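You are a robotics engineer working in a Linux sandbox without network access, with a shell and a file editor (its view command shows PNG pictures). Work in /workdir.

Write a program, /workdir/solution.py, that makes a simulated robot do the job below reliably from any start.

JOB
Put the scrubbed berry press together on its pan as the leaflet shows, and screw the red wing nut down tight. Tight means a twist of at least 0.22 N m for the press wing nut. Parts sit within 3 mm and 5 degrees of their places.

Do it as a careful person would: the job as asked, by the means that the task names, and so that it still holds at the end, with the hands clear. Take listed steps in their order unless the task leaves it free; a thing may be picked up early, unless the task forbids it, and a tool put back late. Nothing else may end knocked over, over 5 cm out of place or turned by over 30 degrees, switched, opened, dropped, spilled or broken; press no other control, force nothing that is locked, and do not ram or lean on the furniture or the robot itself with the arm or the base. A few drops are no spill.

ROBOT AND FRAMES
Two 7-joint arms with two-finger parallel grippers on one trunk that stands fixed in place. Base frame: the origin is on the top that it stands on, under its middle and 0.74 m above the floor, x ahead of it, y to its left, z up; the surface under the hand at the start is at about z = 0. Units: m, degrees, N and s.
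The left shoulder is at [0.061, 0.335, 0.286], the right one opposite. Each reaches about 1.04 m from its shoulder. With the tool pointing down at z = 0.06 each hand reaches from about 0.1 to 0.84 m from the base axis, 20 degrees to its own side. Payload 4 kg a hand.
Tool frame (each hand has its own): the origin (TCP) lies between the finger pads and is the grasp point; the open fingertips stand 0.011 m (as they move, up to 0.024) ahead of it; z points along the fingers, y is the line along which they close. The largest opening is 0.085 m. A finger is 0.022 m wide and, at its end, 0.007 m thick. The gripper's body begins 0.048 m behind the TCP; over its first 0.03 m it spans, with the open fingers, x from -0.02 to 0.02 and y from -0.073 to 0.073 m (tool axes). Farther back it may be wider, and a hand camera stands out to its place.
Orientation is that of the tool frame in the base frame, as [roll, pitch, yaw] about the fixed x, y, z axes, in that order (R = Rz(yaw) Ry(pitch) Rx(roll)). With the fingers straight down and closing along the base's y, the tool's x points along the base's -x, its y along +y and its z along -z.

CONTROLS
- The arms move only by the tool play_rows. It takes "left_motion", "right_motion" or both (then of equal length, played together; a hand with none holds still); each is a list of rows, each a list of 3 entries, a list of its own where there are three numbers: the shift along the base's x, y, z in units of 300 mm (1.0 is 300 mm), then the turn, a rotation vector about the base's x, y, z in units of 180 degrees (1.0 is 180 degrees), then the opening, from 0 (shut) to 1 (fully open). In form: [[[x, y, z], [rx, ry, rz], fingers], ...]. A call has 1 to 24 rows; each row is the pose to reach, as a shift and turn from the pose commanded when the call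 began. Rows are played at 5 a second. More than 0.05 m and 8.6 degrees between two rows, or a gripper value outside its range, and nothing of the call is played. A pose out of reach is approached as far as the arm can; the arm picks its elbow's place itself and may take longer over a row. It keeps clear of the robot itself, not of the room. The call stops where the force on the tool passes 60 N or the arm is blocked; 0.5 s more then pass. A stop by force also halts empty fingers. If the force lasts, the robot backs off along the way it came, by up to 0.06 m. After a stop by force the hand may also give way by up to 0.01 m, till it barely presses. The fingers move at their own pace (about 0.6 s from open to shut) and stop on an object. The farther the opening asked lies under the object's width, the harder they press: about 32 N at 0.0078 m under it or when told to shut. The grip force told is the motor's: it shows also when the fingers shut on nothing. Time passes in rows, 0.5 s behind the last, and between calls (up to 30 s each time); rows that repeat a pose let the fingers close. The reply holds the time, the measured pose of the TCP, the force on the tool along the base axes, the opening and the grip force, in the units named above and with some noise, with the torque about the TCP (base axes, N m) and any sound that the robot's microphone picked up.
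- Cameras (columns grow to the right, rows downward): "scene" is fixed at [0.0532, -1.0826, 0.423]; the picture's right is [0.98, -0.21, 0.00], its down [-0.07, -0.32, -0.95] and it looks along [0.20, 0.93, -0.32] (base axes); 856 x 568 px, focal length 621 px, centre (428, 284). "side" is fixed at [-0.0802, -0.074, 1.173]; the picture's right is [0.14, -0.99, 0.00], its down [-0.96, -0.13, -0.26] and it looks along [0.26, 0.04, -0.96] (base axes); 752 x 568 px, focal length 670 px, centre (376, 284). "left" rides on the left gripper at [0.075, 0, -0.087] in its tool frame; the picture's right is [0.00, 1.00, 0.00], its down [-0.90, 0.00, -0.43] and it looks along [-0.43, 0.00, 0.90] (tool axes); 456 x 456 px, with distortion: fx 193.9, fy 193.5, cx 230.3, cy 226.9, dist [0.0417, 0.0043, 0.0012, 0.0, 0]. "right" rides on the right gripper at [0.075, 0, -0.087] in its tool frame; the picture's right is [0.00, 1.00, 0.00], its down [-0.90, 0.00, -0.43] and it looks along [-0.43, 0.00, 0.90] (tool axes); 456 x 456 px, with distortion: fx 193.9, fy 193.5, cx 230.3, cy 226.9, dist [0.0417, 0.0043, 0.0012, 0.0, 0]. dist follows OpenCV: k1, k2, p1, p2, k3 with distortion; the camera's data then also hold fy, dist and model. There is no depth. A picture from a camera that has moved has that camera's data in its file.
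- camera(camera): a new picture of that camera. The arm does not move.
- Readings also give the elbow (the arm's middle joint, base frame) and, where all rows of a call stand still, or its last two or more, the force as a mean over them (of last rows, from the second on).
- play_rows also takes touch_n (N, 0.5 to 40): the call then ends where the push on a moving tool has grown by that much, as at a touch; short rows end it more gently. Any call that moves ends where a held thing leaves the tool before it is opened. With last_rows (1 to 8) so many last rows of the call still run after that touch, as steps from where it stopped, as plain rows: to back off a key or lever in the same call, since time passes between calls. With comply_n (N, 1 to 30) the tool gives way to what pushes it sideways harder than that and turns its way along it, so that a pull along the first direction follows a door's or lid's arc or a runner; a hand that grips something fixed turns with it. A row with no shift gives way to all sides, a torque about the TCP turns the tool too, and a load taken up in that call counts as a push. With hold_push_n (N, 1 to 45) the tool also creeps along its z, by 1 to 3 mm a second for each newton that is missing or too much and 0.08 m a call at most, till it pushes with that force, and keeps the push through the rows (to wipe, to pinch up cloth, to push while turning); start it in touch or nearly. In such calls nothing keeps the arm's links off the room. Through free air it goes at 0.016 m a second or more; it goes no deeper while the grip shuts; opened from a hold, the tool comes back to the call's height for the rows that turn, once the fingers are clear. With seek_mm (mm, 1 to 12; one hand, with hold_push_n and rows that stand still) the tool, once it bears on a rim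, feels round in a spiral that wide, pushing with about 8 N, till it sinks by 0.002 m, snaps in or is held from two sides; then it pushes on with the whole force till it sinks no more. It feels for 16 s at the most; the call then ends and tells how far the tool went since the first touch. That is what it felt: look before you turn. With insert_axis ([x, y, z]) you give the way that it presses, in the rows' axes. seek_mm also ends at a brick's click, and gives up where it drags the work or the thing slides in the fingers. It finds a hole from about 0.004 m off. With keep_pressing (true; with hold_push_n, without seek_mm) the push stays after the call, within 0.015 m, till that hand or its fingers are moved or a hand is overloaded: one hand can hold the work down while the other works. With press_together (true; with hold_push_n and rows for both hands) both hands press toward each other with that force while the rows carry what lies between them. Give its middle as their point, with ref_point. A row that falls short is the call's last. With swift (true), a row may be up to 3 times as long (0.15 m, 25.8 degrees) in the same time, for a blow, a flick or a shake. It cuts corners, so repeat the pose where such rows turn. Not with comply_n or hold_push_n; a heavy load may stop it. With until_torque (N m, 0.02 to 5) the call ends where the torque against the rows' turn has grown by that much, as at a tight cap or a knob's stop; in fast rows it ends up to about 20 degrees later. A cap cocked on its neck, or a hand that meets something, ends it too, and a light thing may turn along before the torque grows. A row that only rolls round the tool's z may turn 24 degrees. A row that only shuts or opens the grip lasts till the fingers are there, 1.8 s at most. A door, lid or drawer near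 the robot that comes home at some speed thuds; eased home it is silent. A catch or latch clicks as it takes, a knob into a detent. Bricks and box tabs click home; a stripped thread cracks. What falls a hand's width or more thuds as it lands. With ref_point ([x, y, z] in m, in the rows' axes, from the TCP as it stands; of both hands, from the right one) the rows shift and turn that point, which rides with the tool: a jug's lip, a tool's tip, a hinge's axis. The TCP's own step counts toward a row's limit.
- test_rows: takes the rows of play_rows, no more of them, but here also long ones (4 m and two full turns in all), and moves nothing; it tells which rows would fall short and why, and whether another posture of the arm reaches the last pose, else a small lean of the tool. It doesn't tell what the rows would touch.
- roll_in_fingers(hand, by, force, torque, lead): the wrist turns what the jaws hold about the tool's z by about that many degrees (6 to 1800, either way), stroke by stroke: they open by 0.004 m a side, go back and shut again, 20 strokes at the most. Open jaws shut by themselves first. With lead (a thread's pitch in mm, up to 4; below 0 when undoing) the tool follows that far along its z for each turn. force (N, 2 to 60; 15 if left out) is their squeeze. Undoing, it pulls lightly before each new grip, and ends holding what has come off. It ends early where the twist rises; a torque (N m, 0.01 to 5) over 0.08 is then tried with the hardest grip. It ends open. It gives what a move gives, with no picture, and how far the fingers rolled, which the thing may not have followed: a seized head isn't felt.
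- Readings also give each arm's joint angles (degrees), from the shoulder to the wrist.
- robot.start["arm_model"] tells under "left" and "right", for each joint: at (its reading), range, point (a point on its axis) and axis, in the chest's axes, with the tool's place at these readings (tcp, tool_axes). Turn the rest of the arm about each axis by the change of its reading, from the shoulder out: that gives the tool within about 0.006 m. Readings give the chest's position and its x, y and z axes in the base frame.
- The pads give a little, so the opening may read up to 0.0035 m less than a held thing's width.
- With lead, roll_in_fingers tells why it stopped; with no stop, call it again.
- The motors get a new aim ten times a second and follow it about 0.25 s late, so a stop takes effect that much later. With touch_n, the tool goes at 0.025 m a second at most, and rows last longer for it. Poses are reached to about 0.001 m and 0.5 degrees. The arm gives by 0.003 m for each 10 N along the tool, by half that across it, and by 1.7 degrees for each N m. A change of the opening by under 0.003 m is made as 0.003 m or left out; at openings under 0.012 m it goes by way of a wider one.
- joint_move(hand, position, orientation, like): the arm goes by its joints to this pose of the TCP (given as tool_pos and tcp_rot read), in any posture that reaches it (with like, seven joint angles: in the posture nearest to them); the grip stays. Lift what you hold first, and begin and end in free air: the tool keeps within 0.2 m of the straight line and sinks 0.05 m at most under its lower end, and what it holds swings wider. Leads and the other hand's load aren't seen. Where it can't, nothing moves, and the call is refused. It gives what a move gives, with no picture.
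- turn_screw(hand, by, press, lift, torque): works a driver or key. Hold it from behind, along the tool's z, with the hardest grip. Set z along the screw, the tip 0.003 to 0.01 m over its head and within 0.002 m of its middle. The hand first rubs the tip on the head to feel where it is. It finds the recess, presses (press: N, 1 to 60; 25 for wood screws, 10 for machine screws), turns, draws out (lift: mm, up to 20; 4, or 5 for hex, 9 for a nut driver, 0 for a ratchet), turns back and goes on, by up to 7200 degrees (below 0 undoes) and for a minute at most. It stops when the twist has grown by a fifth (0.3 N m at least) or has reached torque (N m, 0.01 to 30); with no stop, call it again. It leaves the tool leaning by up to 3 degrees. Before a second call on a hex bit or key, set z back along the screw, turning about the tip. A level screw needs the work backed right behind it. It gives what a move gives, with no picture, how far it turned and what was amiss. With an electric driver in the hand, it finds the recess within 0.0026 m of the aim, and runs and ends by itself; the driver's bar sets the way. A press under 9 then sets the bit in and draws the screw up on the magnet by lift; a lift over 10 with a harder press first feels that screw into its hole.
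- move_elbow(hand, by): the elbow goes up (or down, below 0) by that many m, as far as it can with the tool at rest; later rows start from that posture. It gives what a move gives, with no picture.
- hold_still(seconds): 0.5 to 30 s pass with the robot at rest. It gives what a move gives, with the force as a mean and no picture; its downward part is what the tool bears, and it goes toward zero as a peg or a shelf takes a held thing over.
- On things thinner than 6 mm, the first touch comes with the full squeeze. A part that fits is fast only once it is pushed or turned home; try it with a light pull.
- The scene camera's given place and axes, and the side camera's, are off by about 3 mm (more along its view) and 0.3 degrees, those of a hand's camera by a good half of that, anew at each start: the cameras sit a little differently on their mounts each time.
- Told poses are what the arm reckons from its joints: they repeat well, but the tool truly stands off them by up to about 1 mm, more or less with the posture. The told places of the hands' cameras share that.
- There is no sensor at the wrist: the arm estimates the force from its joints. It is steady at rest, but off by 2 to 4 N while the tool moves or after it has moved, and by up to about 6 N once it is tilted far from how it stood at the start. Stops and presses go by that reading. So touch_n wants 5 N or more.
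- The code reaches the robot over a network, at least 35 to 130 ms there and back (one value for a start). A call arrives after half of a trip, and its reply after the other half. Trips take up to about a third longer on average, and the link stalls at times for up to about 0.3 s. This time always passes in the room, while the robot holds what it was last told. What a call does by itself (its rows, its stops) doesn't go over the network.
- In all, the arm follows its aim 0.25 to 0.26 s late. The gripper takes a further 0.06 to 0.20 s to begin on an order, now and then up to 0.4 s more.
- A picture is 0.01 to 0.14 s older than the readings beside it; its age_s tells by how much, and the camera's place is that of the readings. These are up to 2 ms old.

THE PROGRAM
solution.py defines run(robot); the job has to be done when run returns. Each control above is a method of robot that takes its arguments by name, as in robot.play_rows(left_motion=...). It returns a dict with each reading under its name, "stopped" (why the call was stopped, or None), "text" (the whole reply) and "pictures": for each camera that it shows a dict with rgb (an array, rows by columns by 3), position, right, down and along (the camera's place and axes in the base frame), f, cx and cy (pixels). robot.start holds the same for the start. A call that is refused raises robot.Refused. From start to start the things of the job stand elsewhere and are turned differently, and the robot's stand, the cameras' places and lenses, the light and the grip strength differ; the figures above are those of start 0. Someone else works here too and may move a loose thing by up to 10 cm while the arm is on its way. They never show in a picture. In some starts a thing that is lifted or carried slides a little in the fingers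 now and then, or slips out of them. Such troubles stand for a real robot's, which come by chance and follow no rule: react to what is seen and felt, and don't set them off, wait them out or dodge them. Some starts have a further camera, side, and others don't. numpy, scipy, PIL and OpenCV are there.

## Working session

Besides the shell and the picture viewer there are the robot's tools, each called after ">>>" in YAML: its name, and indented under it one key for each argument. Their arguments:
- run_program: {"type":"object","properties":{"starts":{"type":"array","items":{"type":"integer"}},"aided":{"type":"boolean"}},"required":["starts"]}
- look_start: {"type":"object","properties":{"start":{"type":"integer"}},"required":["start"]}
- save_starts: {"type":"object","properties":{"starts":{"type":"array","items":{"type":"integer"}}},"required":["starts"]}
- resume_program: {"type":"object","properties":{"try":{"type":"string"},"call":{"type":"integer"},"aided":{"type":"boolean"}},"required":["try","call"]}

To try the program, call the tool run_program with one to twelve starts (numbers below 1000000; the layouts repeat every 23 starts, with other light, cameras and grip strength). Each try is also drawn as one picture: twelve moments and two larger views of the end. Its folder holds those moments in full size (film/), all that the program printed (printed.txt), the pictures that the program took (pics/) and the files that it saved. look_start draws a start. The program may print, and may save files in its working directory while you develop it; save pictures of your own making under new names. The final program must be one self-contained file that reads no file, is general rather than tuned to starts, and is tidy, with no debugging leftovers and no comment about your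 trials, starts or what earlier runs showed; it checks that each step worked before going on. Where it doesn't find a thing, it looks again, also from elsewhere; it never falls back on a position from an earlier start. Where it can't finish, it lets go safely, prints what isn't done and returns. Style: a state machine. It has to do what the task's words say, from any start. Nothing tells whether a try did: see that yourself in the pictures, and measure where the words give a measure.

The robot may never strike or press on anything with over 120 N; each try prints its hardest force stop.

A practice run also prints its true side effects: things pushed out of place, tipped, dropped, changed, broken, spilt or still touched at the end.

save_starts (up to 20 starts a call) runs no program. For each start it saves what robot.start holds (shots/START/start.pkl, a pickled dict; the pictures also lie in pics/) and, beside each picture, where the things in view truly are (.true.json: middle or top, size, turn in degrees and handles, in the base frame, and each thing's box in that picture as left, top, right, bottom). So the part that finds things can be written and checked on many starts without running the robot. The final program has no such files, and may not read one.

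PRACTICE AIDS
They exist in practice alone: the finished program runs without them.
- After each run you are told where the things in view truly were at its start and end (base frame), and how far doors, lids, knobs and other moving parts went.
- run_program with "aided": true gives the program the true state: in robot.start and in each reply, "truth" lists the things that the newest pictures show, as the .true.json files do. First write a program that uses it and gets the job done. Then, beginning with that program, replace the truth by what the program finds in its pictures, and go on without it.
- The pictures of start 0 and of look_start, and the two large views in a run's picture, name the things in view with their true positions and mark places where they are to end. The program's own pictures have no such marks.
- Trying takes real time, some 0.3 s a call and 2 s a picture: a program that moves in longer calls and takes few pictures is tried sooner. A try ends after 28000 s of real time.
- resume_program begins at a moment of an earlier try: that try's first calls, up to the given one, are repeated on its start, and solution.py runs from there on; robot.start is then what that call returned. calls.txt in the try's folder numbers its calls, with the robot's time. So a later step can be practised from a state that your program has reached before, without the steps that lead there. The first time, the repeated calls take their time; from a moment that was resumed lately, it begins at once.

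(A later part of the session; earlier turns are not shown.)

```bash
cd /workdir; ls; wc -l src/*; cat /tmp/a.txt /tmp/b.txt 2>/dev/null | tail -20; ps aux | grep python | head
```

```text
__pycache__
build.sh
dev
pics
runs
shots
solution.py
src
start0
v
   88 src/a_head.py
  120 src/b_kin.py
  121 src/c_shapes.py
  241 src/d_view.py
  157 src/e_parts.py
  238 src/f_find.py
  185 src/g_arm.py
  148 src/h_world.py
  563 src/j_job.py
 1861 total
agent     5910  0.0  0.0   4320  2676 ?        S    23:17   0:00 grep python
```

```bash
cd /workdir; cat build.sh; cat dev/hook.py; cat dev/x5.py; cat dev/ev.sh
```

```text
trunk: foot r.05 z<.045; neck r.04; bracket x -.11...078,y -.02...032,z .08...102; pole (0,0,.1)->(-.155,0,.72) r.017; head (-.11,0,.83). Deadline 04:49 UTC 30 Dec
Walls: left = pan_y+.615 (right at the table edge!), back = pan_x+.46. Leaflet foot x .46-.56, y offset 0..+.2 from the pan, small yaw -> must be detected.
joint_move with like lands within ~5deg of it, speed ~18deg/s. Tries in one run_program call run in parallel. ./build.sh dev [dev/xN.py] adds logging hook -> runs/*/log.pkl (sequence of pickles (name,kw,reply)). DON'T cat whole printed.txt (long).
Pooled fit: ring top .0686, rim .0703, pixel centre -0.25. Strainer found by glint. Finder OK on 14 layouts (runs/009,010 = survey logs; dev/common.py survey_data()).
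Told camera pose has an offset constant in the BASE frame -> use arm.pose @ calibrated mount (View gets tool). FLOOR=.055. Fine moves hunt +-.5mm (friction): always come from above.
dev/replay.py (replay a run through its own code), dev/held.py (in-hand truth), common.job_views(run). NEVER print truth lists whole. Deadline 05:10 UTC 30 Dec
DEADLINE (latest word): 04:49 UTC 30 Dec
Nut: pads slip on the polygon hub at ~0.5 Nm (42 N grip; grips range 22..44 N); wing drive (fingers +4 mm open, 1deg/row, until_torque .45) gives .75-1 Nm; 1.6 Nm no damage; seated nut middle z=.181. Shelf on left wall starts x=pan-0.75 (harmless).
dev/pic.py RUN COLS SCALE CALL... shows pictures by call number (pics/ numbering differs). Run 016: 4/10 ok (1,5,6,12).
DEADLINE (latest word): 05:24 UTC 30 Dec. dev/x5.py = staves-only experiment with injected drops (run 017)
#!/bin/bash
# ./build.sh            -> final program
# ./build.sh dev [file] -> with the logging hook (and an experiment that redefines run)
cd /workdir
cat src/*.py > solution.py
if [ "$1" = dev ]; then [ -n "$2" ] && cat "$2" >> solution.py; cat dev/hook.py >> solution.py; fi
python3 -m py_compile solution.py && wc -l solution.py


# ---- dev hook
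import pickle as _pickle, time as _time, traceback as _tb
np.set_printoptions(precision=4, suppress=True, linewidth=220)
_L = {'r': {}, 'n': 0, 'sup': None}
def _wrap(owner, name, after=None, before=None):
    f = owner[name] if isinstance(owner, dict) else getattr(owner, name, None)
    if f is None: return
    def g(*a, **k):
        b = before(*a, **k) if before else None
        out = f(*a, **k)
        if after: after(b, out, *a, **k)
        return out
    g.__name__ = name
    if isinstance(owner, dict): owner[name] = g
    else: setattr(owner, name, g)
def _mm(v): return np.round(np.array(v) * 1e3, 1).tolist()
def _truth(body):
    T = _L['r'].get('truth')
    if not T: return None
    t = min(T, key=lambda t: length(np.array(t['centre']) - body.middle))
    return t if length(np.array(t['centre']) - body.middle) < 0.03 else None
def _err(body, R=np.eye(3)):
    t = _truth(body)
    return ('err', _mm((body.middle - t['centre']) @ R), 'tilt', t['tilt']) if t else ()
def _sight(b, out, job, part, *a, **k):
    print('@%d sight' % _L['n'], part.kind.name, out, np.round(_L['sup'], 2).tolist(), _mm((part.pose - b)[:2, 3]), *_err(part, part.pose[:3, :3] if part.kind is STAVE else np.eye(3)))
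def _inhand(b, out, body, view, *a, **k):
    print('@%d inhand' % _L['n'], _mm((body.pose - out.pose)[2, 3]), *_err(out, np.column_stack([unit(view.tool[:3, 0] * [1, 1, 0]), view.tool[:3, 1], UP])))
def _measure(b, out, job):
    print('      pan', _mm((out.pose - job.pans[job.task.arm].pose)[:3, 3]))
def _choose(b, out, job):
    t = job.task
    if t and out and out.__name__ == 'approach':
        print('@%d CHOOSE' % _L['n'], t.part.kind.name, SEATS.index(t.seat) if t.seat in SEATS else 'ASIDE', t.arm.hand, 'grip', (t.part.kind.grips + t.part.kind.spare_grips).index(t.grip), 'course', t.way.course[0, 0], 'tilt', round(angle_between(t.part.pose[:3, 2], UP)), 'to tilt', round(angle_between(t.seat.pose[:3, 2], UP)), 'cost', round(t.way.cost, 1), _mm(t.part.pose[:2, 3]), 'cpu', round(_time.process_time()))
def _nut(b, out, job):
    t = job.task
    print('@%d nut' % _L['n'], t.strokes, 'torque', t.torque, 'z', _mm(t.part.pose[2, 3] - t.seat.pose[2, 3]), 'lag', round(wrapped(heading(t.part.pose[:2, 0]) - heading(t.arm.pose[:2, 0]), 180)), np.round(_L['sup'], 2).tolist(), 'q7', round(np.degrees(t.arm.posture[6])))
def _release(job):
    print('@%d release' % _L['n'], job.task.part.kind.name, 'off', _mm(job.task.arm.pose[:3, 3] - job.task.way.end[:3, 3]))
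def _cands(b, out, kind, *a, **k):
    print('@%d found' % _L['n'], kind.name, [np.round(c.pose[:2, 3], 3).tolist() for c in out])
def _search(b, out, job):
    p = job.task.part
    print('@%d search' % _L['n'], p.kind.name, _mm(p.middle), 'tilt', round(angle_between(p.pose[:3, 2], UP)), *_err(p))
def _likeliest(b, out, kind, bodies, views, others):
    print('@%d likeliest' % _L['n'], sorted({(round(float(s), 2), n, round(angle_between(b.pose[:3, 2], UP))) for b in bodies for s, n in [support(b, views, others)]})[::-1][:5])
def _swung(b, out, body, view, *a):
    print('@%d swung' % _L['n'], np.round(difference(out.pose, body.pose).reshape(2, 3) @ view.tool[:3, :3] * [[1e3], [1]], 1).ravel().tolist(), 'sup', round(support(out, [view])[0], 2), 'tilt', round(angle_between(out.pose[:3, 2], UP), 1), *_err(out))
def _rise(arm, h, *a, **k):
    if h < 0.3 and _tb.extract_stack()[-3].name == 'insert': print('@%d PROBE' % _L['n'], round(arm.height, 4))
def _snapshot(job, what, n):
    w, t = job.world, job.task
    if not w or not job.parts: return None
    return dict(what=what, n=n, parts=[(p.kind.name, p.pose.copy(), SEATS.index(p.seat) if p.seat else None, p in w.things) for p in job.parts],
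                rack=job.rack.pose.copy(), pan=w.pan.pose, pans=[job.pans[a].pose for a in job.arms], leaf=w.furniture[-1].pose if w.furniture[-1].shape is LEAFLET else None,
                lens=[(a.lens.mount, a.lens.cast) for a in job.arms], q=[a.posture for a in job.arms], opening=[a.opening for a in job.arms], active=job.active and job.arms.index(job.active), setbacks=job.setbacks,
                task=t and dict(part=job.parts.index(t.part), arm=job.arms.index(t.arm), foot=t.foot.copy(), seat=t.seat.pose, grip=(t.grip.pose, t.grip.width), end=t.way.end, course=t.way.course, top=t.way.top, hold=t.hold))
def _snap(what):
    def before(job):
        with open('snap.pkl', 'ab') as f: _pickle.dump(_snapshot(job, what, _L['n']), f)
    return before
if 'Job' in globals():
    for _w in ('choose', 'search', 'approach', 'carry'): _wrap(Job, _w, None, _snap(_w))
    _wrap(globals(), 'support', lambda b, out, *a, **k: _L.update(sup=out))
    _wrap(Job, 'search', _search); _wrap(globals(), 'likeliest', _likeliest); _wrap(globals(), 'swung', _swung)
    _wrap(globals(), 'slid', _inhand); _wrap(globals(), 'candidates', _cands)
    _wrap(Job, 'sight', _sight, lambda job, part, *a, **k: part.pose.copy()); _wrap(Job, 'measure', _measure); _wrap(Job, 'choose', _choose)
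    _wrap(Job, 'inspect_nut', _nut); _wrap(Job, 'release', None, _release); _wrap(Arm, 'rise_to', None, _rise)
class _Logged:
    def __init__(s, robot):
        s.robot, s.start, s.Refused, s.n = robot, robot.start, robot.Refused, 0
        s.f = open('log.pkl', 'wb'); _pickle.dump(('start', {}, robot.start), s.f); s.t0 = _time.time()
    def __getattr__(s, name):
        def call(**kw):
            s.n += 1; t = _time.time()
            try:
                r = getattr(s.robot, name)(**kw)
            except s.robot.Refused as e:
                _pickle.dump((name, kw, str(e)), s.f); print('   #%d' % s.n, name, 'REFUSED', e); raise
            _pickle.dump((name, kw, r), s.f); s.f.flush(); _L['r'] = r; _L['n'] = s.n
            h = kw.get('hand') or kw.get('camera') or ('left' if 'left_motion' in kw else 'right')
            o = {k: v for k, v in kw.items() if not k.endswith('motion') and k not in ('hand', 'position', 'orientation')}
            if 'like' in o: o['like'] = np.round(o['like']).astype(int).tolist()
            if h + '_tool_pos' in r:
                known = set(s.start) | {'truth'}
                extra = {k: v for k, v in r.items() if k not in known and 'mean' not in k and 'joints allow' not in k}
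                print('   #%d %.1fs(%d)' % (s.n, r['time_s'], _time.time() - s.t0), name[:5], h[0], len(kw.get(h + '_motion', '')), o or '', r[h + '_tool_pos'], r[h + '_tcp_rot'], 'F', r[h + '_wrist_force'], 'T', r[h + '_ft_torque'],
                      'w', r[h + '_gripper_width'], r[h + '_grip_force'], 'q', np.round(r[h + '_joint angles']).astype(int).tolist(), r['stopped'] or '', extra or '', list(r['pictures']) or '')
            else:
                print('   #%d' % s.n, name, o, '' if name == 'camera' else r['text'][:300])
            return r
        return call
_run = run
def run(robot):
    try:
        _run(_Logged(robot))
    except Exception:
        print(_tb.format_exc())
    print('cpu', _time.process_time())
    print('\n' * 3000)


# ---- experiment: staves only, with dropped ones
_rng = None
_drops = []
Job.open_seats = property(lambda s: [seat for seat in SEATS[6:14] if not any(p.seat is seat for p in s.parts)])
_grasp = Job.grasp
def grasp(self):
    global _rng
    task, arm = self.task, self.task.arm
    if _rng is None:
        _rng = np.random.default_rng(int(abs(self.readings.robot.start['left_tool_pos'][0] * 1e4)))
        _drops.extend(sorted(_rng.choice(7, 3, replace=False).tolist()))
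    done = 8 - sum(r is not None for r in self.racked())
    if not (task.part in self.racked() and _drops and done >= _drops[0]):
        return _grasp(self)
    _drops.pop(0)
    arm.set_opening(0)
    task.hold = inverse(task.part.pose) @ arm.pose
    self.world.things.remove(task.part)
    h = _rng.choice([0.03, 0.04, 0.06, 0.1])
    start = arm.pose
    arm.go(shift(z=0.025) @ start, stride=0.01)
    off = _rng.normal(size=6) * [0.002, 0.002, 0, 2, 2, 1]
    arm.go(nudged(shift(z=h) @ start, off), stride=0.02)
    print('@%d DROP' % _L['n'], h, np.round(off * [1e3, 1e3, 1, 1, 1, 1], 1).tolist(), 'racked', 8 - done)
    arm.grip = 0.02
    arm.go(shift(z=0.01) @ arm.aim, pause=2)
    raise Setback('dropped on purpose')
Job.grasp = grasp
#!/bin/bash
# ev.sh RUN [N] -> events of a run
grep -E 'DROP|CHOOSE|Setback|search|likeliest|swung|PROBE|False|done|together|Error|File| nut ' runs/$1/printed.txt | grep -v '^   #' | grep -v 'dropped on purpose' | sed -e 's/stopped in row . (.* hand): //' -e 's/; the commanded.*//' -e 's/ cpu.*//' | cut -c1-150 | uniq -c | sed 's/^ *1 //' | head -${2:-70}
```

```bash
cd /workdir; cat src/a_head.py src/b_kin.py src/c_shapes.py
```

```text
"""Assembles the berry press on its pan and screws the wing nut down.

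The parts are found with the hand cameras by fitting their known shapes to the
edges in the pictures. Each grasp is planned on a model of the arms and of what
stands on the table. A state machine (class Job) takes the parts in the
leaflet's order and checks each one before it goes on.

Lengths are in metres and angles in degrees, joint angles in radians.
"""
import itertools
from collections import Counter
from contextlib import suppress
from dataclasses import dataclass, field, replace
from functools import cache, cached_property

import cv2
import numpy as np
from scipy.spatial import cKDTree
from scipy.spatial.transform import Rotation

UP = np.array([0.0, 0.0, 1.0])


# ---------------------------------------------------------------- poses

def shift(x=0.0, y=0.0, z=0.0):
    pose = np.eye(4)
    pose[:3, 3] = x, y, z
    return pose


def turn(axis, degrees):
    i, j = {"x": (1, 2), "y": (2, 0), "z": (0, 1)}[axis]
    cos, sin = np.cos(np.radians(degrees)), np.sin(np.radians(degrees))
    pose = np.eye(4)
    pose[[i, i, j, j], [i, j, i, j]] = cos, -sin, sin, cos
    return pose


def inverse(pose):
    return np.linalg.inv(pose)


def apply(pose, points):
    return np.asarray(points) @ pose[:3, :3].T + pose[:3, 3]


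def nudged(pose, change):
    """The pose shifted and turned about its own origin, in the outer frame's axes."""
    new = pose.copy()
    new[:3, :3] = Rotation.from_rotvec(change[3:], degrees=True).as_matrix() @ pose[:3, :3]
    new[:3, 3] += change[:3]
    return new


def difference(goal, start):
    """The change that nudges start onto goal."""
    twist = Rotation.from_matrix(goal[..., :3, :3] @ np.swapaxes(start[..., :3, :3], -1, -2))
    return np.concatenate([goal[..., :3, 3] - start[..., :3, 3], twist.as_rotvec(degrees=True)], axis=-1)


def length(vectors):
    return np.sqrt(np.einsum("...i,...i", vectors, vectors))


def unit(vectors):
    return vectors / np.maximum(length(vectors), 1e-12)[..., None]


def wrapped(degrees, period=360.0):
    return (degrees + period / 2) % period - period / 2


def heading(vector):
    return np.degrees(np.arctan2(vector[1], vector[0]))


def angle_between(a, b):
    return np.degrees(np.arccos(np.clip(unit(a) @ unit(b), -1, 1)))


def first(items):
    return items[0]


def aimed(azimuth, tilt=0.0):
    """A tool that points down, then swung by tilt toward azimuth, its camera on that side."""
    return turn("z", azimuth) @ turn("y", -tilt) @ turn("x", 180)


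# ---------------------------------------------------------------- the robot's body

FULL_OPENING = 0.085


def fingertip(opening):
    """How far the fingertips stand ahead of the TCP."""
    return np.sqrt(0.0572 ** 2 - (opening / 2 - 0.0052) ** 2) - 0.0325


def hand_spheres(opening):
    """The gripper, its camera and the wrist as spheres (x, y, z, radius) in the tool frame."""
    y, tip, share = opening / 2, fingertip(opening), opening / FULL_OPENING
    knee = (0.007, y + 0.025, tip - 0.047, 0.008)
    quarter = [(0.007, y + 0.0035, tip - 0.004, 0.004), (0.0, y + 0.0035, tip - 0.004, 0.004),
               *np.linspace((0.004, y + 0.007, tip - 0.013, 0.007), (0.004, y + 0.007, tip - 0.033, 0.007), 3),
               *np.linspace(knee, (0.007, 0.058 + 0.006 * share, -0.062 - 0.026 * share, 0.008), 5),
               *np.linspace((0.012, y + 0.008, tip - 0.046, 0.008), (0.012, 0.013, -0.079, 0.008), 5)]
    half = [(0, 0.012, -0.068, 0.02), (0, 0.024, -0.088, 0.02), (0.024, 0.012, -0.112, 0.015),
            (-0.044, 0.011, -0.093, 0.015), (-0.044, 0.011, -0.11, 0.015), (0.062, 0.028, -0.155, 0.022)]
    middle = [(0.084, 0, -0.099, 0.019), (0.055, 0, -0.113, 0.01), (0.062, 0, -0.155, 0.022),
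              (0, 0, -0.125, 0.04), (0, 0, -0.16, 0.042), (0, 0, -0.2, 0.045), (0, 0, -0.25, 0.055)]
    half += [(side * x, y, z, radius) for x, y, z, radius in quarter for side in (-1, 1)]
    return np.array(middle + [(x, side * y, z, radius) for x, y, z, radius in half for side in (-1, 1)])


class Kinematics:
    """One arm's joints. The methods work on many postures (rows of joint angles) at once."""

    LINK_RADIUS = 0.065

    def __init__(self, start, hand):
        model = start["arm_model"][hand]
        chest = np.eye(4)
        chest[:3, :3], chest[:3, 3] = np.transpose(start["chest axes"]), start["chest position"]
        tool = np.eye(4)
        tool[:3, :3] = Rotation.from_matrix(np.transpose(model["tool_axes"])).as_matrix()
        tool[:3, 3] = model["tcp"]
        self.tool = chest @ tool
        self.zero = np.radians(model["at"])
        self.low, self.high = np.radians(model["range"]).T
        self.points = apply(chest, model["point"])
        self.axes = unit(np.array(model["axis"]) @ chest[:3, :3].T)
        self.skews = np.array([np.cross(np.eye(3), axis) for axis in self.axes])
        self.shoulder = self.points[1]

    def chain(self, postures):
        """The tool's pose, and a point and the axis of each joint."""
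        count = len(postures)
        angles = (postures - self.zero)[:, :, None, None]
        turns = np.eye(3) + np.sin(angles) * self.skews + (1 - np.cos(angles)) * (self.skews @ self.skews)
        frames = np.tile(np.eye(4), (count, 7, 1, 1))
        frames[..., :3, :3] = turns
        frames[..., :3, 3] = self.points - np.einsum("njab,jb->nja", turns, self.points)
        for joint in range(1, 7):
            frames[:, joint] = frames[:, joint - 1] @ frames[:, joint]
        points = np.einsum("njab,jb->nja", frames[..., :3, :3], self.points) + frames[..., :3, 3]
        return frames[:, 6] @ self.tool, points, np.einsum("njab,jb->nja", frames[..., :3, :3], self.axes)

    def pose(self, posture):
        return self.chain(posture[None])[0][0]

    def follow(self, postures, goals, steps):
        """Postures that reach the goals with the least joint motion, as the arm does in rows."""
        for _ in range(steps):
            tools, points, axes = self.chain(postures)
            error = difference(goals, tools)
            error[:, 3:] = np.radians(error[:, 3:])
            columns = np.concatenate([np.cross(axes, tools[:, None, :3, 3] - points), axes], axis=2)
            damped = columns.transpose(0, 2, 1) @ columns + 1e-4 * np.eye(6)
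            step = (columns @ np.linalg.solve(damped, error[..., None]))[..., 0]
            postures = postures + step / np.maximum(1, np.abs(step).max(axis=1) / 0.5)[:, None]
        return postures

    def reaches(self, postures, goals):
        error = difference(goals, self.chain(postures)[0])
        return (length(error[:, :3]) < 0.002) & (length(error[:, 3:]) < 1.0)

    def leeway(self, postures):
        """Degrees to the nearest joint limit."""
        return np.degrees(np.minimum(postures - self.low, self.high - postures).min(axis=1))

    def solutions(self, goals, swivels=(-50, 0, 50)):
        """Elbow-up postures for the goals, and which goal each one reaches."""
        which, swivel = np.array(list(itertools.product(range(len(goals)), swivels))).T
        goals = goals[which]
        reach = length(self.tool[:3, 3] - self.points[5])
        wrists = goals[:, :3, 3] - reach * goals[:, :3, 2]
        postures = np.tile(np.radians([0.0, 25, 0, 100, 0, 55, 0]), (len(goals), 1))
        postures[:, 0] = np.radians(self.axes[0, 2] * heading((wrists - self.shoulder).T) + swivel)
        postures[:, 2] = np.radians(swivel)
        for _ in range(12):
            _, points, axes = self.chain(postures)
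            columns = np.cross(axes, points[:, 5:6] - points)[:, [0, 1, 3]]
            damped = columns @ columns.transpose(0, 2, 1) + 1e-3 * np.eye(3)
            step = np.linalg.solve(damped, columns @ (wrists - points[:, 5])[..., None])[..., 0]
            postures[:, [0, 1, 3]] += np.clip(step, -0.4, 0.4)
        for joint in (4, 5, 6):
            tools, _, axes = self.chain(postures)
            axis, column = axes[:, joint], 0 if joint == 6 else 2
            now, wanted = np.cross(axis, tools[:, :3, column]), np.cross(axis, goals[:, :3, column])
            postures[:, joint] += np.arctan2((np.cross(now, wanted) * axis).sum(1), (now * wanted).sum(1))
        flipped = postures * [1, 1, 1, 1, 1, -1, 1] + [0, 0, 0, 0, np.pi, 0, np.pi]
        goals, which = np.concatenate([goals, goals]), np.concatenate([which, which])
        postures = wrapped(self.follow(np.concatenate([postures, flipped]), goals, 3), 2 * np.pi)
        good = self.reaches(postures, goals) & (self.leeway(postures) > 3)
        return postures[good], which[good]

    def spheres(self, postures, carried):
        """The hand's and the links' spheres; carried holds those that ride with the tool."""
        tools, points, _ = self.chain(postures)
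        carried = np.broadcast_to(carried, (len(postures),) + carried.shape[-2:])
        hand = carried.copy()
        hand[..., :3] = carried[..., :3] @ tools[:, :3, :3].transpose(0, 2, 1) + tools[:, None, :3, 3]
        shoulder, elbow, wrist = points[:, 1:2], points[:, 3:4], points[:, 5:6]
        centres = np.concatenate([shoulder + np.linspace(0.55, 1, 4)[:, None] * (elbow - shoulder),
                                  elbow + np.linspace(0.2, 1, 5)[:, None] * (wrist - elbow)], axis=1)
        return hand, np.pad(centres, ((0, 0), (0, 0), (0, 1)), constant_values=self.LINK_RADIUS)


# ---------------------------------------------------------------- shapes

EDGE_SPACING = 0.0025


def segment(a, b):
    """Points along an edge, each followed by the edge's direction."""
    a, b = np.asarray(a, float), np.asarray(b, float)
    count = int(np.clip(length(b - a) / EDGE_SPACING, 2, 40))
    shares = np.arange(1, count)[:, None] / count
    return np.hstack([a + shares * (b - a), np.tile(unit(b - a), (count - 1, 1))])


def circle(centre, radius, u=(1, 0, 0), v=(0, 1, 0)):
    angles = np.linspace(0, 2 * np.pi, int(np.clip(2 * np.pi * radius / EDGE_SPACING, 28, 96)), endpoint=False)
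    cos, sin = np.cos(angles)[:, None], np.sin(angles)[:, None]
    return np.hstack([centre + radius * (cos * u + sin * v), cos * v - sin * u])


def outside(*gaps):
    """The signed distance to a solid, from the signed distances to its slabs."""
    return np.sqrt(sum(np.maximum(gap, 0) ** 2 for gap in gaps)) + np.minimum(np.maximum.reduce(gaps), 0)


class Tube:
    """A round tube or disc about the z axis."""

    def __init__(self, inner, outer, bottom, top, at=(0.0, 0.0)):
        self.inner, self.outer, self.bottom, self.top, self.at = inner, outer, bottom, top, at
        self.rims = [circle(np.array([*at, z]), radius) for radius in (inner, outer) if radius for z in (bottom, top)]

    def distance(self, points):
        radius, z = np.hypot(points[..., 0] - self.at[0], points[..., 1] - self.at[1]), points[..., 2]
        across = np.maximum(radius - self.outer, self.inner - radius) if self.inner else radius - self.outer
        return outside(across, np.maximum(z - self.top, self.bottom - z))

    def edges(self, eye):
        to_eye = eye[:2] - self.at
        if length(to_eye) <= self.outer:
            return self.rims
        sides = np.arctan2(to_eye[1], to_eye[0]) + np.array([-1, 1]) * np.arccos(self.outer / length(to_eye))
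        feet = self.at + self.outer * np.column_stack([np.cos(sides), np.sin(sides)])
        return self.rims + [segment([*foot, self.bottom], [*foot, self.top]) for foot in feet]


class Octagon:
    """An eight-sided tube about the z axis, measured to its flats; one flat faces x."""

    def __init__(self, inner, outer, bottom, top):
        self.inner, self.outer, self.bottom, self.top = inner, outer, bottom, top
        half = np.tan(np.pi / 8)
        self.rims = [segment(*apply(turn("z", angle), [(flat, -half * flat, z), (flat, half * flat, z)]))
                     for flat in (inner, outer) for z in (bottom, top) for angle in range(0, 360, 45)]

    def distance(self, points):
        x, y, z = np.abs(points[..., 0]), np.abs(points[..., 1]), points[..., 2]
        flat = np.maximum(np.maximum(x, y), (x + y) / np.sqrt(2))
        return outside(np.maximum(flat - self.outer, self.inner - flat), np.maximum(z - self.top, self.bottom - z))

    def edges(self, eye):
        return self.rims


class Block:
    def __init__(self, size, pose):
        self.half, self.to_local = np.array(size) / 2, inverse(pose)
        corners = np.array(list(itertools.product((-1, 1), repeat=3)))
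        self.rims = [segment(*apply(pose, [a * self.half, b * self.half]))
                     for a, b in itertools.combinations(corners, 2) if (a != b).sum() == 1]

    def distance(self, points):
        return outside(*np.moveaxis(np.abs(apply(self.to_local, points)) - self.half, -1, 0))

    def edges(self, eye):
        return self.rims


class Rod:
    def __init__(self, a, b, radius):
        self.a, self.b, self.radius = np.array(a, float), np.array(b, float), radius

    def distance(self, points):
        span = self.b - self.a
        share = np.clip((points - self.a) @ span / (span @ span), 0, 1)
        return length(points - self.a - share[..., None] * span) - self.radius

    def edges(self, eye):
        side = self.radius * unit(np.cross(self.b - self.a, eye - self.a))
        return [segment(self.a + offset, self.b + offset) for offset in (side, -side)]


class Ball:
    def __init__(self, centre, radius):
        self.centre, self.radius = np.array(centre, float), radius

    def distance(self, points):
        return length(points - self.centre) - self.radius

    def edges(self, eye):
        _, u, v = np.linalg.svd((eye - self.centre)[None])[2]
        return [circle(self.centre, self.radius, u, v)]


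class Shape:
    """A union of solids. Its edges are theirs, unless others are given."""

    def __init__(self, *solids, edges=None):
        self.solids, self.fixed_edges = solids, edges
        self.hulls = [np.vstack([edge[:, :3] for eye in 5 * np.eye(3) + 0.1 for edge in solid.edges(eye)])
                      for solid in solids]
        self.points = np.vstack(self.hulls)
        self.middle = (self.points.min(axis=0) + self.points.max(axis=0)) / 2
        self.radius = length(self.points - self.middle).max()

    def distance(self, points):
        return np.minimum.reduce([solid.distance(points) for solid in self.solids])

    def edges(self, eye):
        return self.fixed_edges or [edge for solid in self.solids for edge in solid.edges(eye)]
```

```bash
cd /workdir; cat src/d_view.py src/e_parts.py
```

```text
# ---------------------------------------------------------------- pictures and edge fitting

RAY_STEPS = np.concatenate([np.geomspace(0.001, 0.01, 6, endpoint=False), np.arange(0.01, 0.21, 0.004)])


def lookup(image, pixels):
    """The image's values at pixels of any array shape; zero outside."""
    flat = np.ascontiguousarray(np.clip(pixels, -9, 9000), np.float32).reshape(-1, 2)
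    grid = np.pad(flat, ((0, -len(flat) % 512 or 512), (0, 0))).reshape(-1, 512, 2)
    values = cv2.remap(image, grid, None, cv2.INTER_LINEAR).reshape((-1,) + image.shape[2:])
    return values[:len(flat)].reshape(pixels.shape[:-1] + image.shape[2:])


def blurred(image, sigma):
    return cv2.GaussianBlur(image, (0, 0), sigma)


def hand_outlines(opening):
    """The corners of convex pieces that cover the gripper, in the tool frame."""
    y, tip = opening / 2, fingertip(opening)
    sections = [[(0.011, y, y + 0.008, tip), (0.011, y, y + 0.014, tip - 0.038)],
                [(0.014, y + 0.001, y + 0.016, tip - 0.036), (0.02, y + 0.001, y + 0.035, tip - 0.046)],
                [(0.02, y + 0.001, y + 0.035, tip - 0.044), (0.02, 0.006, 0.08, -0.075)],
                [(0.009, 0, 0.022, -0.048), (0.016, 0, 0.035, -0.068)]]
    return [np.array([(x, side * y, z) for half, near, far, z in piece for x in (-half, half) for y in (near, far)])
            for piece in sections for side in (-1, 1)]


def camera_pose(picture):
    pose = np.eye(4)
    axes = np.column_stack([picture["right"], picture["down"], picture["along"]])
    pose[:3, :3], pose[:3, 3] = Rotation.from_matrix(axes).as_matrix(), picture["position"]
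    return pose


@dataclass
class Lens:
    """A hand camera: its place on the tool and its colour cast."""
    mount: np.ndarray
    cast: np.ndarray = field(default_factory=lambda: np.zeros(2))


class View:
    """A picture of a hand camera."""

    def __init__(self, picture, lens, tool, opening):
        self.lens, self.tool = lens, tool
        self.focal = np.array([picture["f"], picture.get("fy", picture["f"])])
        self.centre = np.array([picture["cx"], picture["cy"]]) - 0.25
        self.distortion = np.array(picture.get("dist", np.zeros(5)), float)
        self.image = blurred(picture["rgb"].astype(np.float32), 0.6)
        self.clear = self.uncovered(apply(self.tool, corners) for corners in hand_outlines(opening))
        self.lines = self._line_directions()

    def uncovered(self, hulls):
        """1 at the pixels that none of the convex hulls covers, else 0."""
        mask = np.zeros(self.image.shape[:2], np.uint8)
        mask[3:-3, 3:-3] = 1
        for corners in hulls:
            corners = corners[(corners - self.eye) @ self.camera[:3, 2] > 0.005]
            if len(corners):
                cv2.fillConvexPoly(mask, cv2.convexHull(self.project(corners).round().astype(np.int32)), 0)
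        return cv2.erode(mask, np.ones((5, 5))).astype(np.float32)

    def _line_directions(self):
        """For each pixel the doubled angle of its gradient, as a vector that nears length 1 on a distinct edge."""
        level = blurred(self.image.mean(axis=2), 3)[..., None] + 25
        dx, dy = (cv2.Sobel(self.image, cv2.CV_32F, *order) / (8 * level) for order in ((1, 0), (0, 1)))
        doubled = blurred(np.dstack([(dx * dx - dy * dy).mean(axis=2), (2 * dx * dy).mean(axis=2)]), 0.7)
        return doubled / (length(doubled)[..., None] + 0.02 ** 2)

    @cached_property
    def busy(self):
        """For each pixel how much edge there is about it (0 to 1)."""
        return blurred(length(self.lines), 1.5)

    @cached_property
    def glints(self):
        """Near 1 about small bright spots, else 0."""
        grey = self.image.mean(axis=2)
        ground = cv2.morphologyEx(grey, cv2.MORPH_OPEN, cv2.getStructuringElement(cv2.MORPH_ELLIPSE, (21, 21)))
        ground = np.maximum(ground, cv2.medianBlur(grey.astype(np.uint8), 41))
        return cv2.dilate(np.clip((grey / (ground + 1) - 1.05) / 0.25, 0, 1), np.ones((7, 7)))

    @property
    def camera(self):
        return self.tool @ self.lens.mount

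    @property
    def eye(self):
        return self.camera[:3, 3]

    def project(self, points):
        camera = self.camera
        local = (points - camera[:3, 3]) @ camera[:3, :3]
        x, y = np.moveaxis(np.clip(local[..., :2] / np.maximum(local[..., 2:], 1e-4), -4, 4), -1, 0)
        k1, k2, p1, p2, k3 = self.distortion
        r2 = x * x + y * y
        radial = 1 + r2 * (k1 + r2 * (k2 + r2 * k3))
        bent = np.stack([x * radial + 2 * p1 * x * y + p2 * (r2 + 2 * x * x),
                         y * radial + 2 * p2 * x * y + p1 * (r2 + 2 * y * y)], axis=-1)
        return bent * self.focal + self.centre

    def hues(self, points):
        """How much redder than green and how much greener than blue the points look; the table has (0, 0)."""
        return -np.diff(np.log(lookup(self.image, self.project(points)) + 8), axis=-1) - self.lens.cast

    def sees(self, points):
        return lookup(self.clear, self.project(points)) > 0.99

    def outline(self, points, directions):
        """Where edge points fall in the picture, and the edges' normals there."""
        pixels = self.project(points)
        along = unit(self.project(points + 1e-4 * directions) - pixels)
        return pixels, along[..., ::-1] * [1, -1]

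    def agreement(self, pixels, normals):
        """Near 1 where the picture has an edge with that normal, about 0 on blank or cluttered ground."""
        x, y = normals[..., 0], normals[..., 1]
        found = lookup(self.lines, pixels)
        return found[..., 0] * (x * x - y * y) + found[..., 1] * 2 * x * y

    def nearest_edges(self, pixels, normals, reach):
        """How far along each normal the picture's edge lies, in pixels, and how distinct it is (0 to 1)."""
        offsets = np.arange(-reach - 1, reach + 1.01, 0.5)
        probes = pixels[:, None] + offsets[:, None] * normals[:, None]
        along = (normals[:, ::-1] * [1, -1])[:, None]
        profile = sum(lookup(self.image, probes + step * along) for step in (-1, 0, 1)) / 3
        slope = length(profile[:, 2:] - profile[:, :-2]) / (np.sqrt(3) * (profile.mean(axis=(1, 2))[:, None] + 25))
        before, here, after, offsets = slope[:, :-2], slope[:, 1:-1], slope[:, 2:], offsets[2:-2]
        merit = ((here >= before) & (here > after)) * here / (here + 0.06) * np.exp(-(offsets / reach) ** 2)
        best = np.arange(len(pixels)), merit.argmax(axis=1)
        before, here, after = before[best], here[best], after[best]
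        fine = np.clip(0.25 * (before - after) / np.minimum(before + after - 2 * here, -1e-9), -0.25, 0.25)
        return offsets[best[1]] + fine, (merit[best] > 0) * here ** 2 / (here ** 2 + 0.025 ** 2)


@dataclass(eq=False)
class Body:
    """A shape at a pose."""
    shape: Shape
    pose: np.ndarray

    @property
    def middle(self):
        return apply(self.pose, self.shape.middle)

    @property
    def points(self):
        return apply(self.pose, self.shape.points)

    @property
    def upright(self):
        return angle_between(self.pose[:3, 2], UP) < 4

    def distance(self, points, within=np.inf):
        """The signed distance to the body; where that is surely over within, only a lower bound."""
        distances = length(points - self.middle) - self.shape.radius
        near = distances < within
        if near.any():
            distances[near] = self.shape.distance(apply(inverse(self.pose), points[near]))
        return distances

    def visible_edges(self, view, others=(), masked=True):
        """The edge points that the view can tell apart, with their directions, in the body's own frame."""
        eye = view.eye
        curves = self.shape.edges(apply(inverse(self.pose), eye))
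        edges, owner = np.vstack(curves), np.repeat(np.arange(len(curves)), [len(curve) for curve in curves])
        points = apply(self.pose, edges[:, :3])
        keep = np.flatnonzero(view.sees(points) | (not masked))
        for body in (self, *others):
            to_eye = eye - points[keep]
            rays = points[keep, None] + RAY_STEPS[:, None] * unit(to_eye)[:, None]
            depth = -0.0002 if body is self else np.minimum(RAY_STEPS / 4 - 0.001, 0.0015)
            blocked = (body.distance(rays, 0.002) < depth) & (RAY_STEPS < length(to_eye)[:, None])
            keep = keep[~blocked.any(axis=1)]
        edges, owner, points = edges[keep], owner[keep], points[keep]
        pixels, normals = view.outline(points, edges[:, 3:] @ self.pose[:3, :3].T)
        a, b = cKDTree(pixels).query_pairs(4.0, output_type="ndarray").T
        merging = ((owner[a] != owner[b]) & (np.abs((normals[a] * normals[b]).sum(1)) > 0.9)
                   & (np.abs(((pixels[a] - pixels[b]) * normals[a]).sum(1)) < 2.0))
        ranges = length(points - eye)
        return np.delete(edges, np.where(ranges[a] > ranges[b], a, b)[merging], axis=0)


def fit_edges(sightings, place, spread, reaches):
    """The parameters, near zero by about their spread, that lay a body's edges onto the pictures' edges.

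    sightings holds pairs of a view and the edges to be found in it. place(parameters, view) gives the body's
    pose for that view, and reaches tells for each round how many pixels away an edge is looked for.
    """
    spread = np.array(spread, float)
    sightings = [(view, edges) for view, edges in sightings if len(edges)]
    values = np.zeros(len(spread))
    for reach in reaches if sightings else ():
        slopes, offsets, weights = [], [], []
        for view, edges in sightings:
            pose = place(values * spread, view)
            pixels, normals = view.outline(apply(pose, edges[:, :3]), edges[:, 3:] @ pose[:3, :3].T)
            offset, weight = view.nearest_edges(pixels, normals, reach)
            moved = [view.project(apply(place((values + step) * spread, view), edges[:, :3]))
                     for step in 0.01 * np.eye(len(spread))]
            slopes.append(((np.array(moved) - pixels) * normals).sum(axis=2).T / 0.01)
            offsets.append(offset)
            weights.append(weight * (lookup(view.clear, pixels) > 0.99))
        slopes, offsets, weights = np.vstack(slopes), np.concatenate(offsets), np.concatenate(weights)
        step = np.zeros(len(spread))
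        for scale in (reach, reach / 2, reach / 3, reach / 3):
            weighted = slopes.T * (weights / (1 + ((offsets - slopes @ step) / scale) ** 2) ** 2)
            step = np.linalg.solve(weighted @ slopes + np.eye(len(spread)), weighted @ offsets - values)
        values += step
    return values * spread


def support(body, views, others=()):
    """How well the pictures bear the body out (1 at best), and on how many edge points that rests."""
    scores = [np.zeros(0)]
    for view in views:
        edges = body.visible_edges(view, others)
        scores.append(view.agreement(*view.outline(apply(body.pose, edges[:, :3]), edges[:, 3:] @ body.pose[:3, :3].T)))
    scores = np.concatenate(scores)
    return scores.sum() / (len(scores) + 5), len(scores)


def refined(body, views, spread, others=(), reaches=(4, 3, 2), axes=np.eye(3)):
    """The body moved onto its edges in the pictures; spread says how far it may shift and turn on each of the axes."""
    spread = np.array(spread, float)
    free = np.flatnonzero(spread)
    for rounds in (reaches, (2, 1.5, 1.5)):
        start = body.pose @ shift(*body.shape.middle)

        def place(values, _view=None):
            change = np.zeros(6)
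            change[free] = values
            return nudged(start, (change.reshape(2, 3) @ axes.T).ravel()) @ shift(*-body.shape.middle)

        sightings = [(view, body.visible_edges(view, others)) for view in views]
        body = Body(body.shape, place(fit_edges(sightings, place, spread[free], rounds)))
    return body


# ---------------------------------------------------------------- the press and its parts

FLOOR = 0.055
RING_TOP = 0.0686
SPINDLE_TOP = 0.19
OUTLET = 0.090
POCKET = 0.056
POCKET_ANGLES = range(0, 360, 45)

# The pan's frame lies on the table under the spindle, its x axis toward the outlet.
SPINDLE = Tube(0, 0.007, FLOOR, SPINDLE_TOP)
PAN = Shape(
    Tube(0, 0.115, 0.046, FLOOR), Tube(0.108, 0.115, FLOOR, 0.0703), Octagon(0.0463, 0.0663, FLOOR, RING_TOP), SPINDLE,
    Tube(0, 0.014, 0.015, FLOOR, at=(OUTLET, 0)),
    *[Block(size, turn("z", angle) @ shift(*middle)) for angle in (60, 180, 300)
      for size, middle in (((0.05, 0.026, 0.01), (0.116, 0, 0.005)), ((0.03, 0.016, 0.044), (0.102, 0, 0.022)))],
    edges=[circle([0, 0, 0.0703], 0.1078)] + [
        segment(*apply(turn("z", angle), [(flat, -half, RING_TOP), (flat, half, RING_TOP)]))
        for flat, half in ((0.0462, 0.017), (0.0502, 0.016), (0.0615, 0.016), (0.0663, 0.025))
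        for angle in POCKET_ANGLES])

# The leaflet's frame lies under the middle of its lower edge, its x axis toward the back.
SHEET = Block((0.002, 0.42, 0.297), shift(z=0.003) @ turn("y", 30) @ shift(z=0.1485))
LEAFLET = Shape(SHEET, Block((0.19, 0.42, 0.002), shift(0.1, 0, 0.001)), Block((0.08, 0.3, 0.15), shift(0.15, 0, 0.075)),
                edges=SHEET.rims)

TRUNK = Shape(Tube(0, 0.052, 0, 0.047), Tube(0, 0.042, 0, 0.085), Block((0.19, 0.054, 0.024), shift(-0.016, 0.006, 0.091)),
              Rod((0, 0, 0.1), (-0.155, 0, 0.72), 0.018), Ball((-0.11, 0, 0.83), 0.15))

RACK_BLOCK = Block((0.128, 0.184, 0.022), shift(z=0.011))
SLOTS = [shift(x, y, 0.006) for x in (-0.033, 0.033) for y in (-0.069, -0.023, 0.023, 0.069)]
SLOT_DEPTH = 0.016


def stave_block(pose=np.eye(4)):
    return Block((0.036, 0.01, 0.095), pose @ shift(z=0.0475))


def rack_shape(filled):
    """The rack with a stave in each slot that is filled, and the mouths of the other slots."""
    return Shape(RACK_BLOCK, *[stave_block(slot) if full else Block((0.038, 0.012, 0), slot @ shift(z=SLOT_DEPTH))
                               for slot, full in zip(SLOTS, filled)])


RACK = rack_shape([False] * len(SLOTS))
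LUGS = [Block((0.004, 0.028, 0.024), shift(x, 0, 0.032)) for x in (-0.063, 0.063)]
FACE_DOWN = shift(-0.0475, 0, 0.005) @ turn("y", 90) @ turn("z", 90)
ON_EDGE = shift(-0.0475, 0, 0.018) @ turn("y", 90)


@dataclass(eq=False)
class Grip:
    """The tool's pose in a part's frame, and the part's width between the pads."""
    pose: np.ndarray
    width: float


def grips(width, lowest, depth, tilts, at=(0.0, 0.0), azimuths=(0,), rest=np.eye(4)):
    """Grips, tilted about the closing line, on a part that has the pose rest.

    The pads reach down to lowest, and their point depth behind the fingertips lies over the point at.
    """
    heights = lowest + depth * np.cos(np.radians(tilts)) + 0.011 * np.abs(np.sin(np.radians(tilts)))
    return [Grip(inverse(rest) @ shift(*at, height) @ aimed(azimuth, tilt) @ shift(z=depth - fingertip(width)), width)
            for tilt, height in zip(tilts, heights) for azimuth in azimuths]


@dataclass(eq=False)
class Kind:
    """A kind of thing.

    Its hue is as View.hues gives it. A turn by period about its z axis leaves it the same (0: any turn).
    A body of the kind counts as seen from the support sure on. Its grips are listed best first; the spare ones serve
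    only to put it where it can be gripped anew. lying holds its poses on the bench when toppled, its top toward x.
    """
    name: str
    shape: Shape
    hue: tuple
    period: int = 0
    sure: float = 0.5
    grips: list = field(default_factory=list)
    spare_grips: list = field(default_factory=list)
    lying: tuple = ()

    @property
    def turns(self):
        return np.array([turn("z", angle) for angle in range(0, 360, self.period or 15)])


METAL = (0.0, 0.0)
STRAINER = Kind(
    "strainer", Shape(Tube(0, 0.0095, 0, 0.012), Tube(0, 0.0145, 0.012, 0.014), Tube(0, 0.0125, 0.014, 0.033)),
    METAL, 0, 0.35, grips(0.025, 0.0165, 0.01, (0, -20, 20, 40, 55, -40)), grips(0.025, 0.0165, 0.006, (65, 75)))
DRAIN_PLATE = Kind(
    "drain plate", Shape(Tube(0.00775, 0.045, 0, 0.0035), Tube(0.00775, 0.0115, 0.0035, 0.02)),
    METAL, 0, 0.5, grips(0.023, 0.0045, 0.009, (50, 56, -42, 0, 14)), grips(0.023, 0.0045, 0.004, (64,)))
PRESS_PLATE = Kind(
    "press plate", Shape(Tube(0.0125, 0.045, 0, 0.016), Tube(0.0125, 0.025, 0.016, 0.03)),
    (0.15, 0.17), 0, 0.55, grips(0.05, 0.017, 0.01, (40, 50, -38, 0, 20)), grips(0.05, 0.017, 0.004, (60, 70)))
SPACER = Kind(
    "spacer", Shape(Tube(0.00775, 0.027, 0, 0.022)),
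    (0.26, 0.21), 0, 0.55, grips(0.054, 0.002, 0.01, (40, 25, 50, 0, -35)), grips(0.054, 0.005, 0.004, (56, 64)))
STAVE = Kind(
    "stave", Shape(stave_block()),
    (0.2, 0.29), 180, 0.3, grips(0.01, 0.077, 0.009, (0,)) + grips(0.01, 0.072, 0.01, (-20, 20, -35, 35, 50)),
    grips(0.036, 0.0015, 0.002, (-40, -30), (0.03, 0), rest=FACE_DOWN)
    + grips(0.036, 0.0015, 0.002, (45, 55), (0.03, 0), (180,), FACE_DOWN)
    + [grip for width, lowest, rest in ((0.036, 0.0015, FACE_DOWN), (0.01, 0.015, ON_EDGE)) for x in (0, 0.03, -0.03)
       for grip in grips(width, lowest, 0.004, (0, 35), (x, 0), (0, 180), rest)],
    (FACE_DOWN, ON_EDGE))
HOOP = Kind(
    "hoop", Shape(Octagon(0.054, 0.065, 0.017, 0.0205), Octagon(0.062, 0.065, 0, 0.017), *LUGS),
    METAL, 180, 0.45, grips(0.004, 0.0235, 0.01, (0, 20, -20, 35, -35), (0.063, 0), (90, -90)),
    [grip for angle in (45, 90, 135) for grip in grips(0.011, 0.004, 0.01, (0,), (0.0595, 0), (90, -90), turn("z", angle))])
COLLAR = Kind(
    "collar", Shape(Tube(0.00775, 0.022, 0, 0.01)),
    (0.24, 0.9), 0, 0.5, grips(0.044, 0.001, 0.005, (0,)) + grips(0.044, 0.001, 0.012, (35, 50, -35)),
    grips(0.044, 0.001, 0.003, (54, 60)))
NUT = Kind(
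    "wing nut", Shape(Tube(0.0075, 0.0155, 0, 0.03),
                      *[Rod((side * 0.016, 0, 0.021), (side * 0.045, 0, 0.021), 0.0055) for side in (-1, 1)],
                      *[Ball((side * 0.05, 0, 0.021), 0.0095) for side in (-1, 1)]),
    (0.8, 0.08), 180, 0.45, grips(0.031, 0.008, 0.01, (0,)),
    grips(0.031, 0.008, 0.01, (20, -20, 40, 55))
    + [Grip(shift(0.0285, 0, 0.021) @ turn("x", lean) @ aimed(azimuth) @ shift(z=0.007 - fingertip(0.011)), 0.011)
       for lean in (0, 30, -30, 50, -50) for azimuth in (0, 180)]
    + grips(0.019, 0.01, 0.006, (0, 30, 55), (0.05, 0), (180,)))
FULL_RACK = Kind(
    "stave rack", Shape(RACK_BLOCK, *map(stave_block, SLOTS),
                        edges=[edge for edge in RACK_BLOCK.rims if edge[:, 2].min() > 0.02]), (0.19, 0.24), 180)


@dataclass(eq=False)
class Seat:
    """Where a part is put, in the pan's frame, and the height at which its origin first meets its guide.

    Where it is only set down, it may stop short by as much as short; the nut is screwed over that stretch.
    """
    kind: Kind
    pose: np.ndarray
    entry: float
    any_turn: bool = False
    short: float = 0.0


STAVE_TOP = FLOOR + 0.095
# In the leaflet's order.
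SEATS = [Seat(STRAINER, shift(OUTLET, 0, FLOOR - 0.012), FLOOR),
         Seat(DRAIN_PLATE, shift(z=FLOOR), SPINDLE_TOP),
         Seat(PRESS_PLATE, shift(z=FLOOR + 0.004), SPINDLE_TOP),
         *[Seat(SPACER, shift(z=FLOOR + 0.034 + 0.022 * below), SPINDLE_TOP) for below in range(3)],
         *[Seat(STAVE, turn("z", angle) @ shift(POCKET, 0, FLOOR) @ turn("z", 90), RING_TOP) for angle in POCKET_ANGLES],
         Seat(HOOP, shift(z=STAVE_TOP - 0.017) @ turn("z", 90), STAVE_TOP),
         Seat(COLLAR, shift(z=FLOOR + 0.1), SPINDLE_TOP),
         Seat(NUT, shift(z=FLOOR + 0.11), SPINDLE_TOP, any_turn=True, short=0.011)]
```

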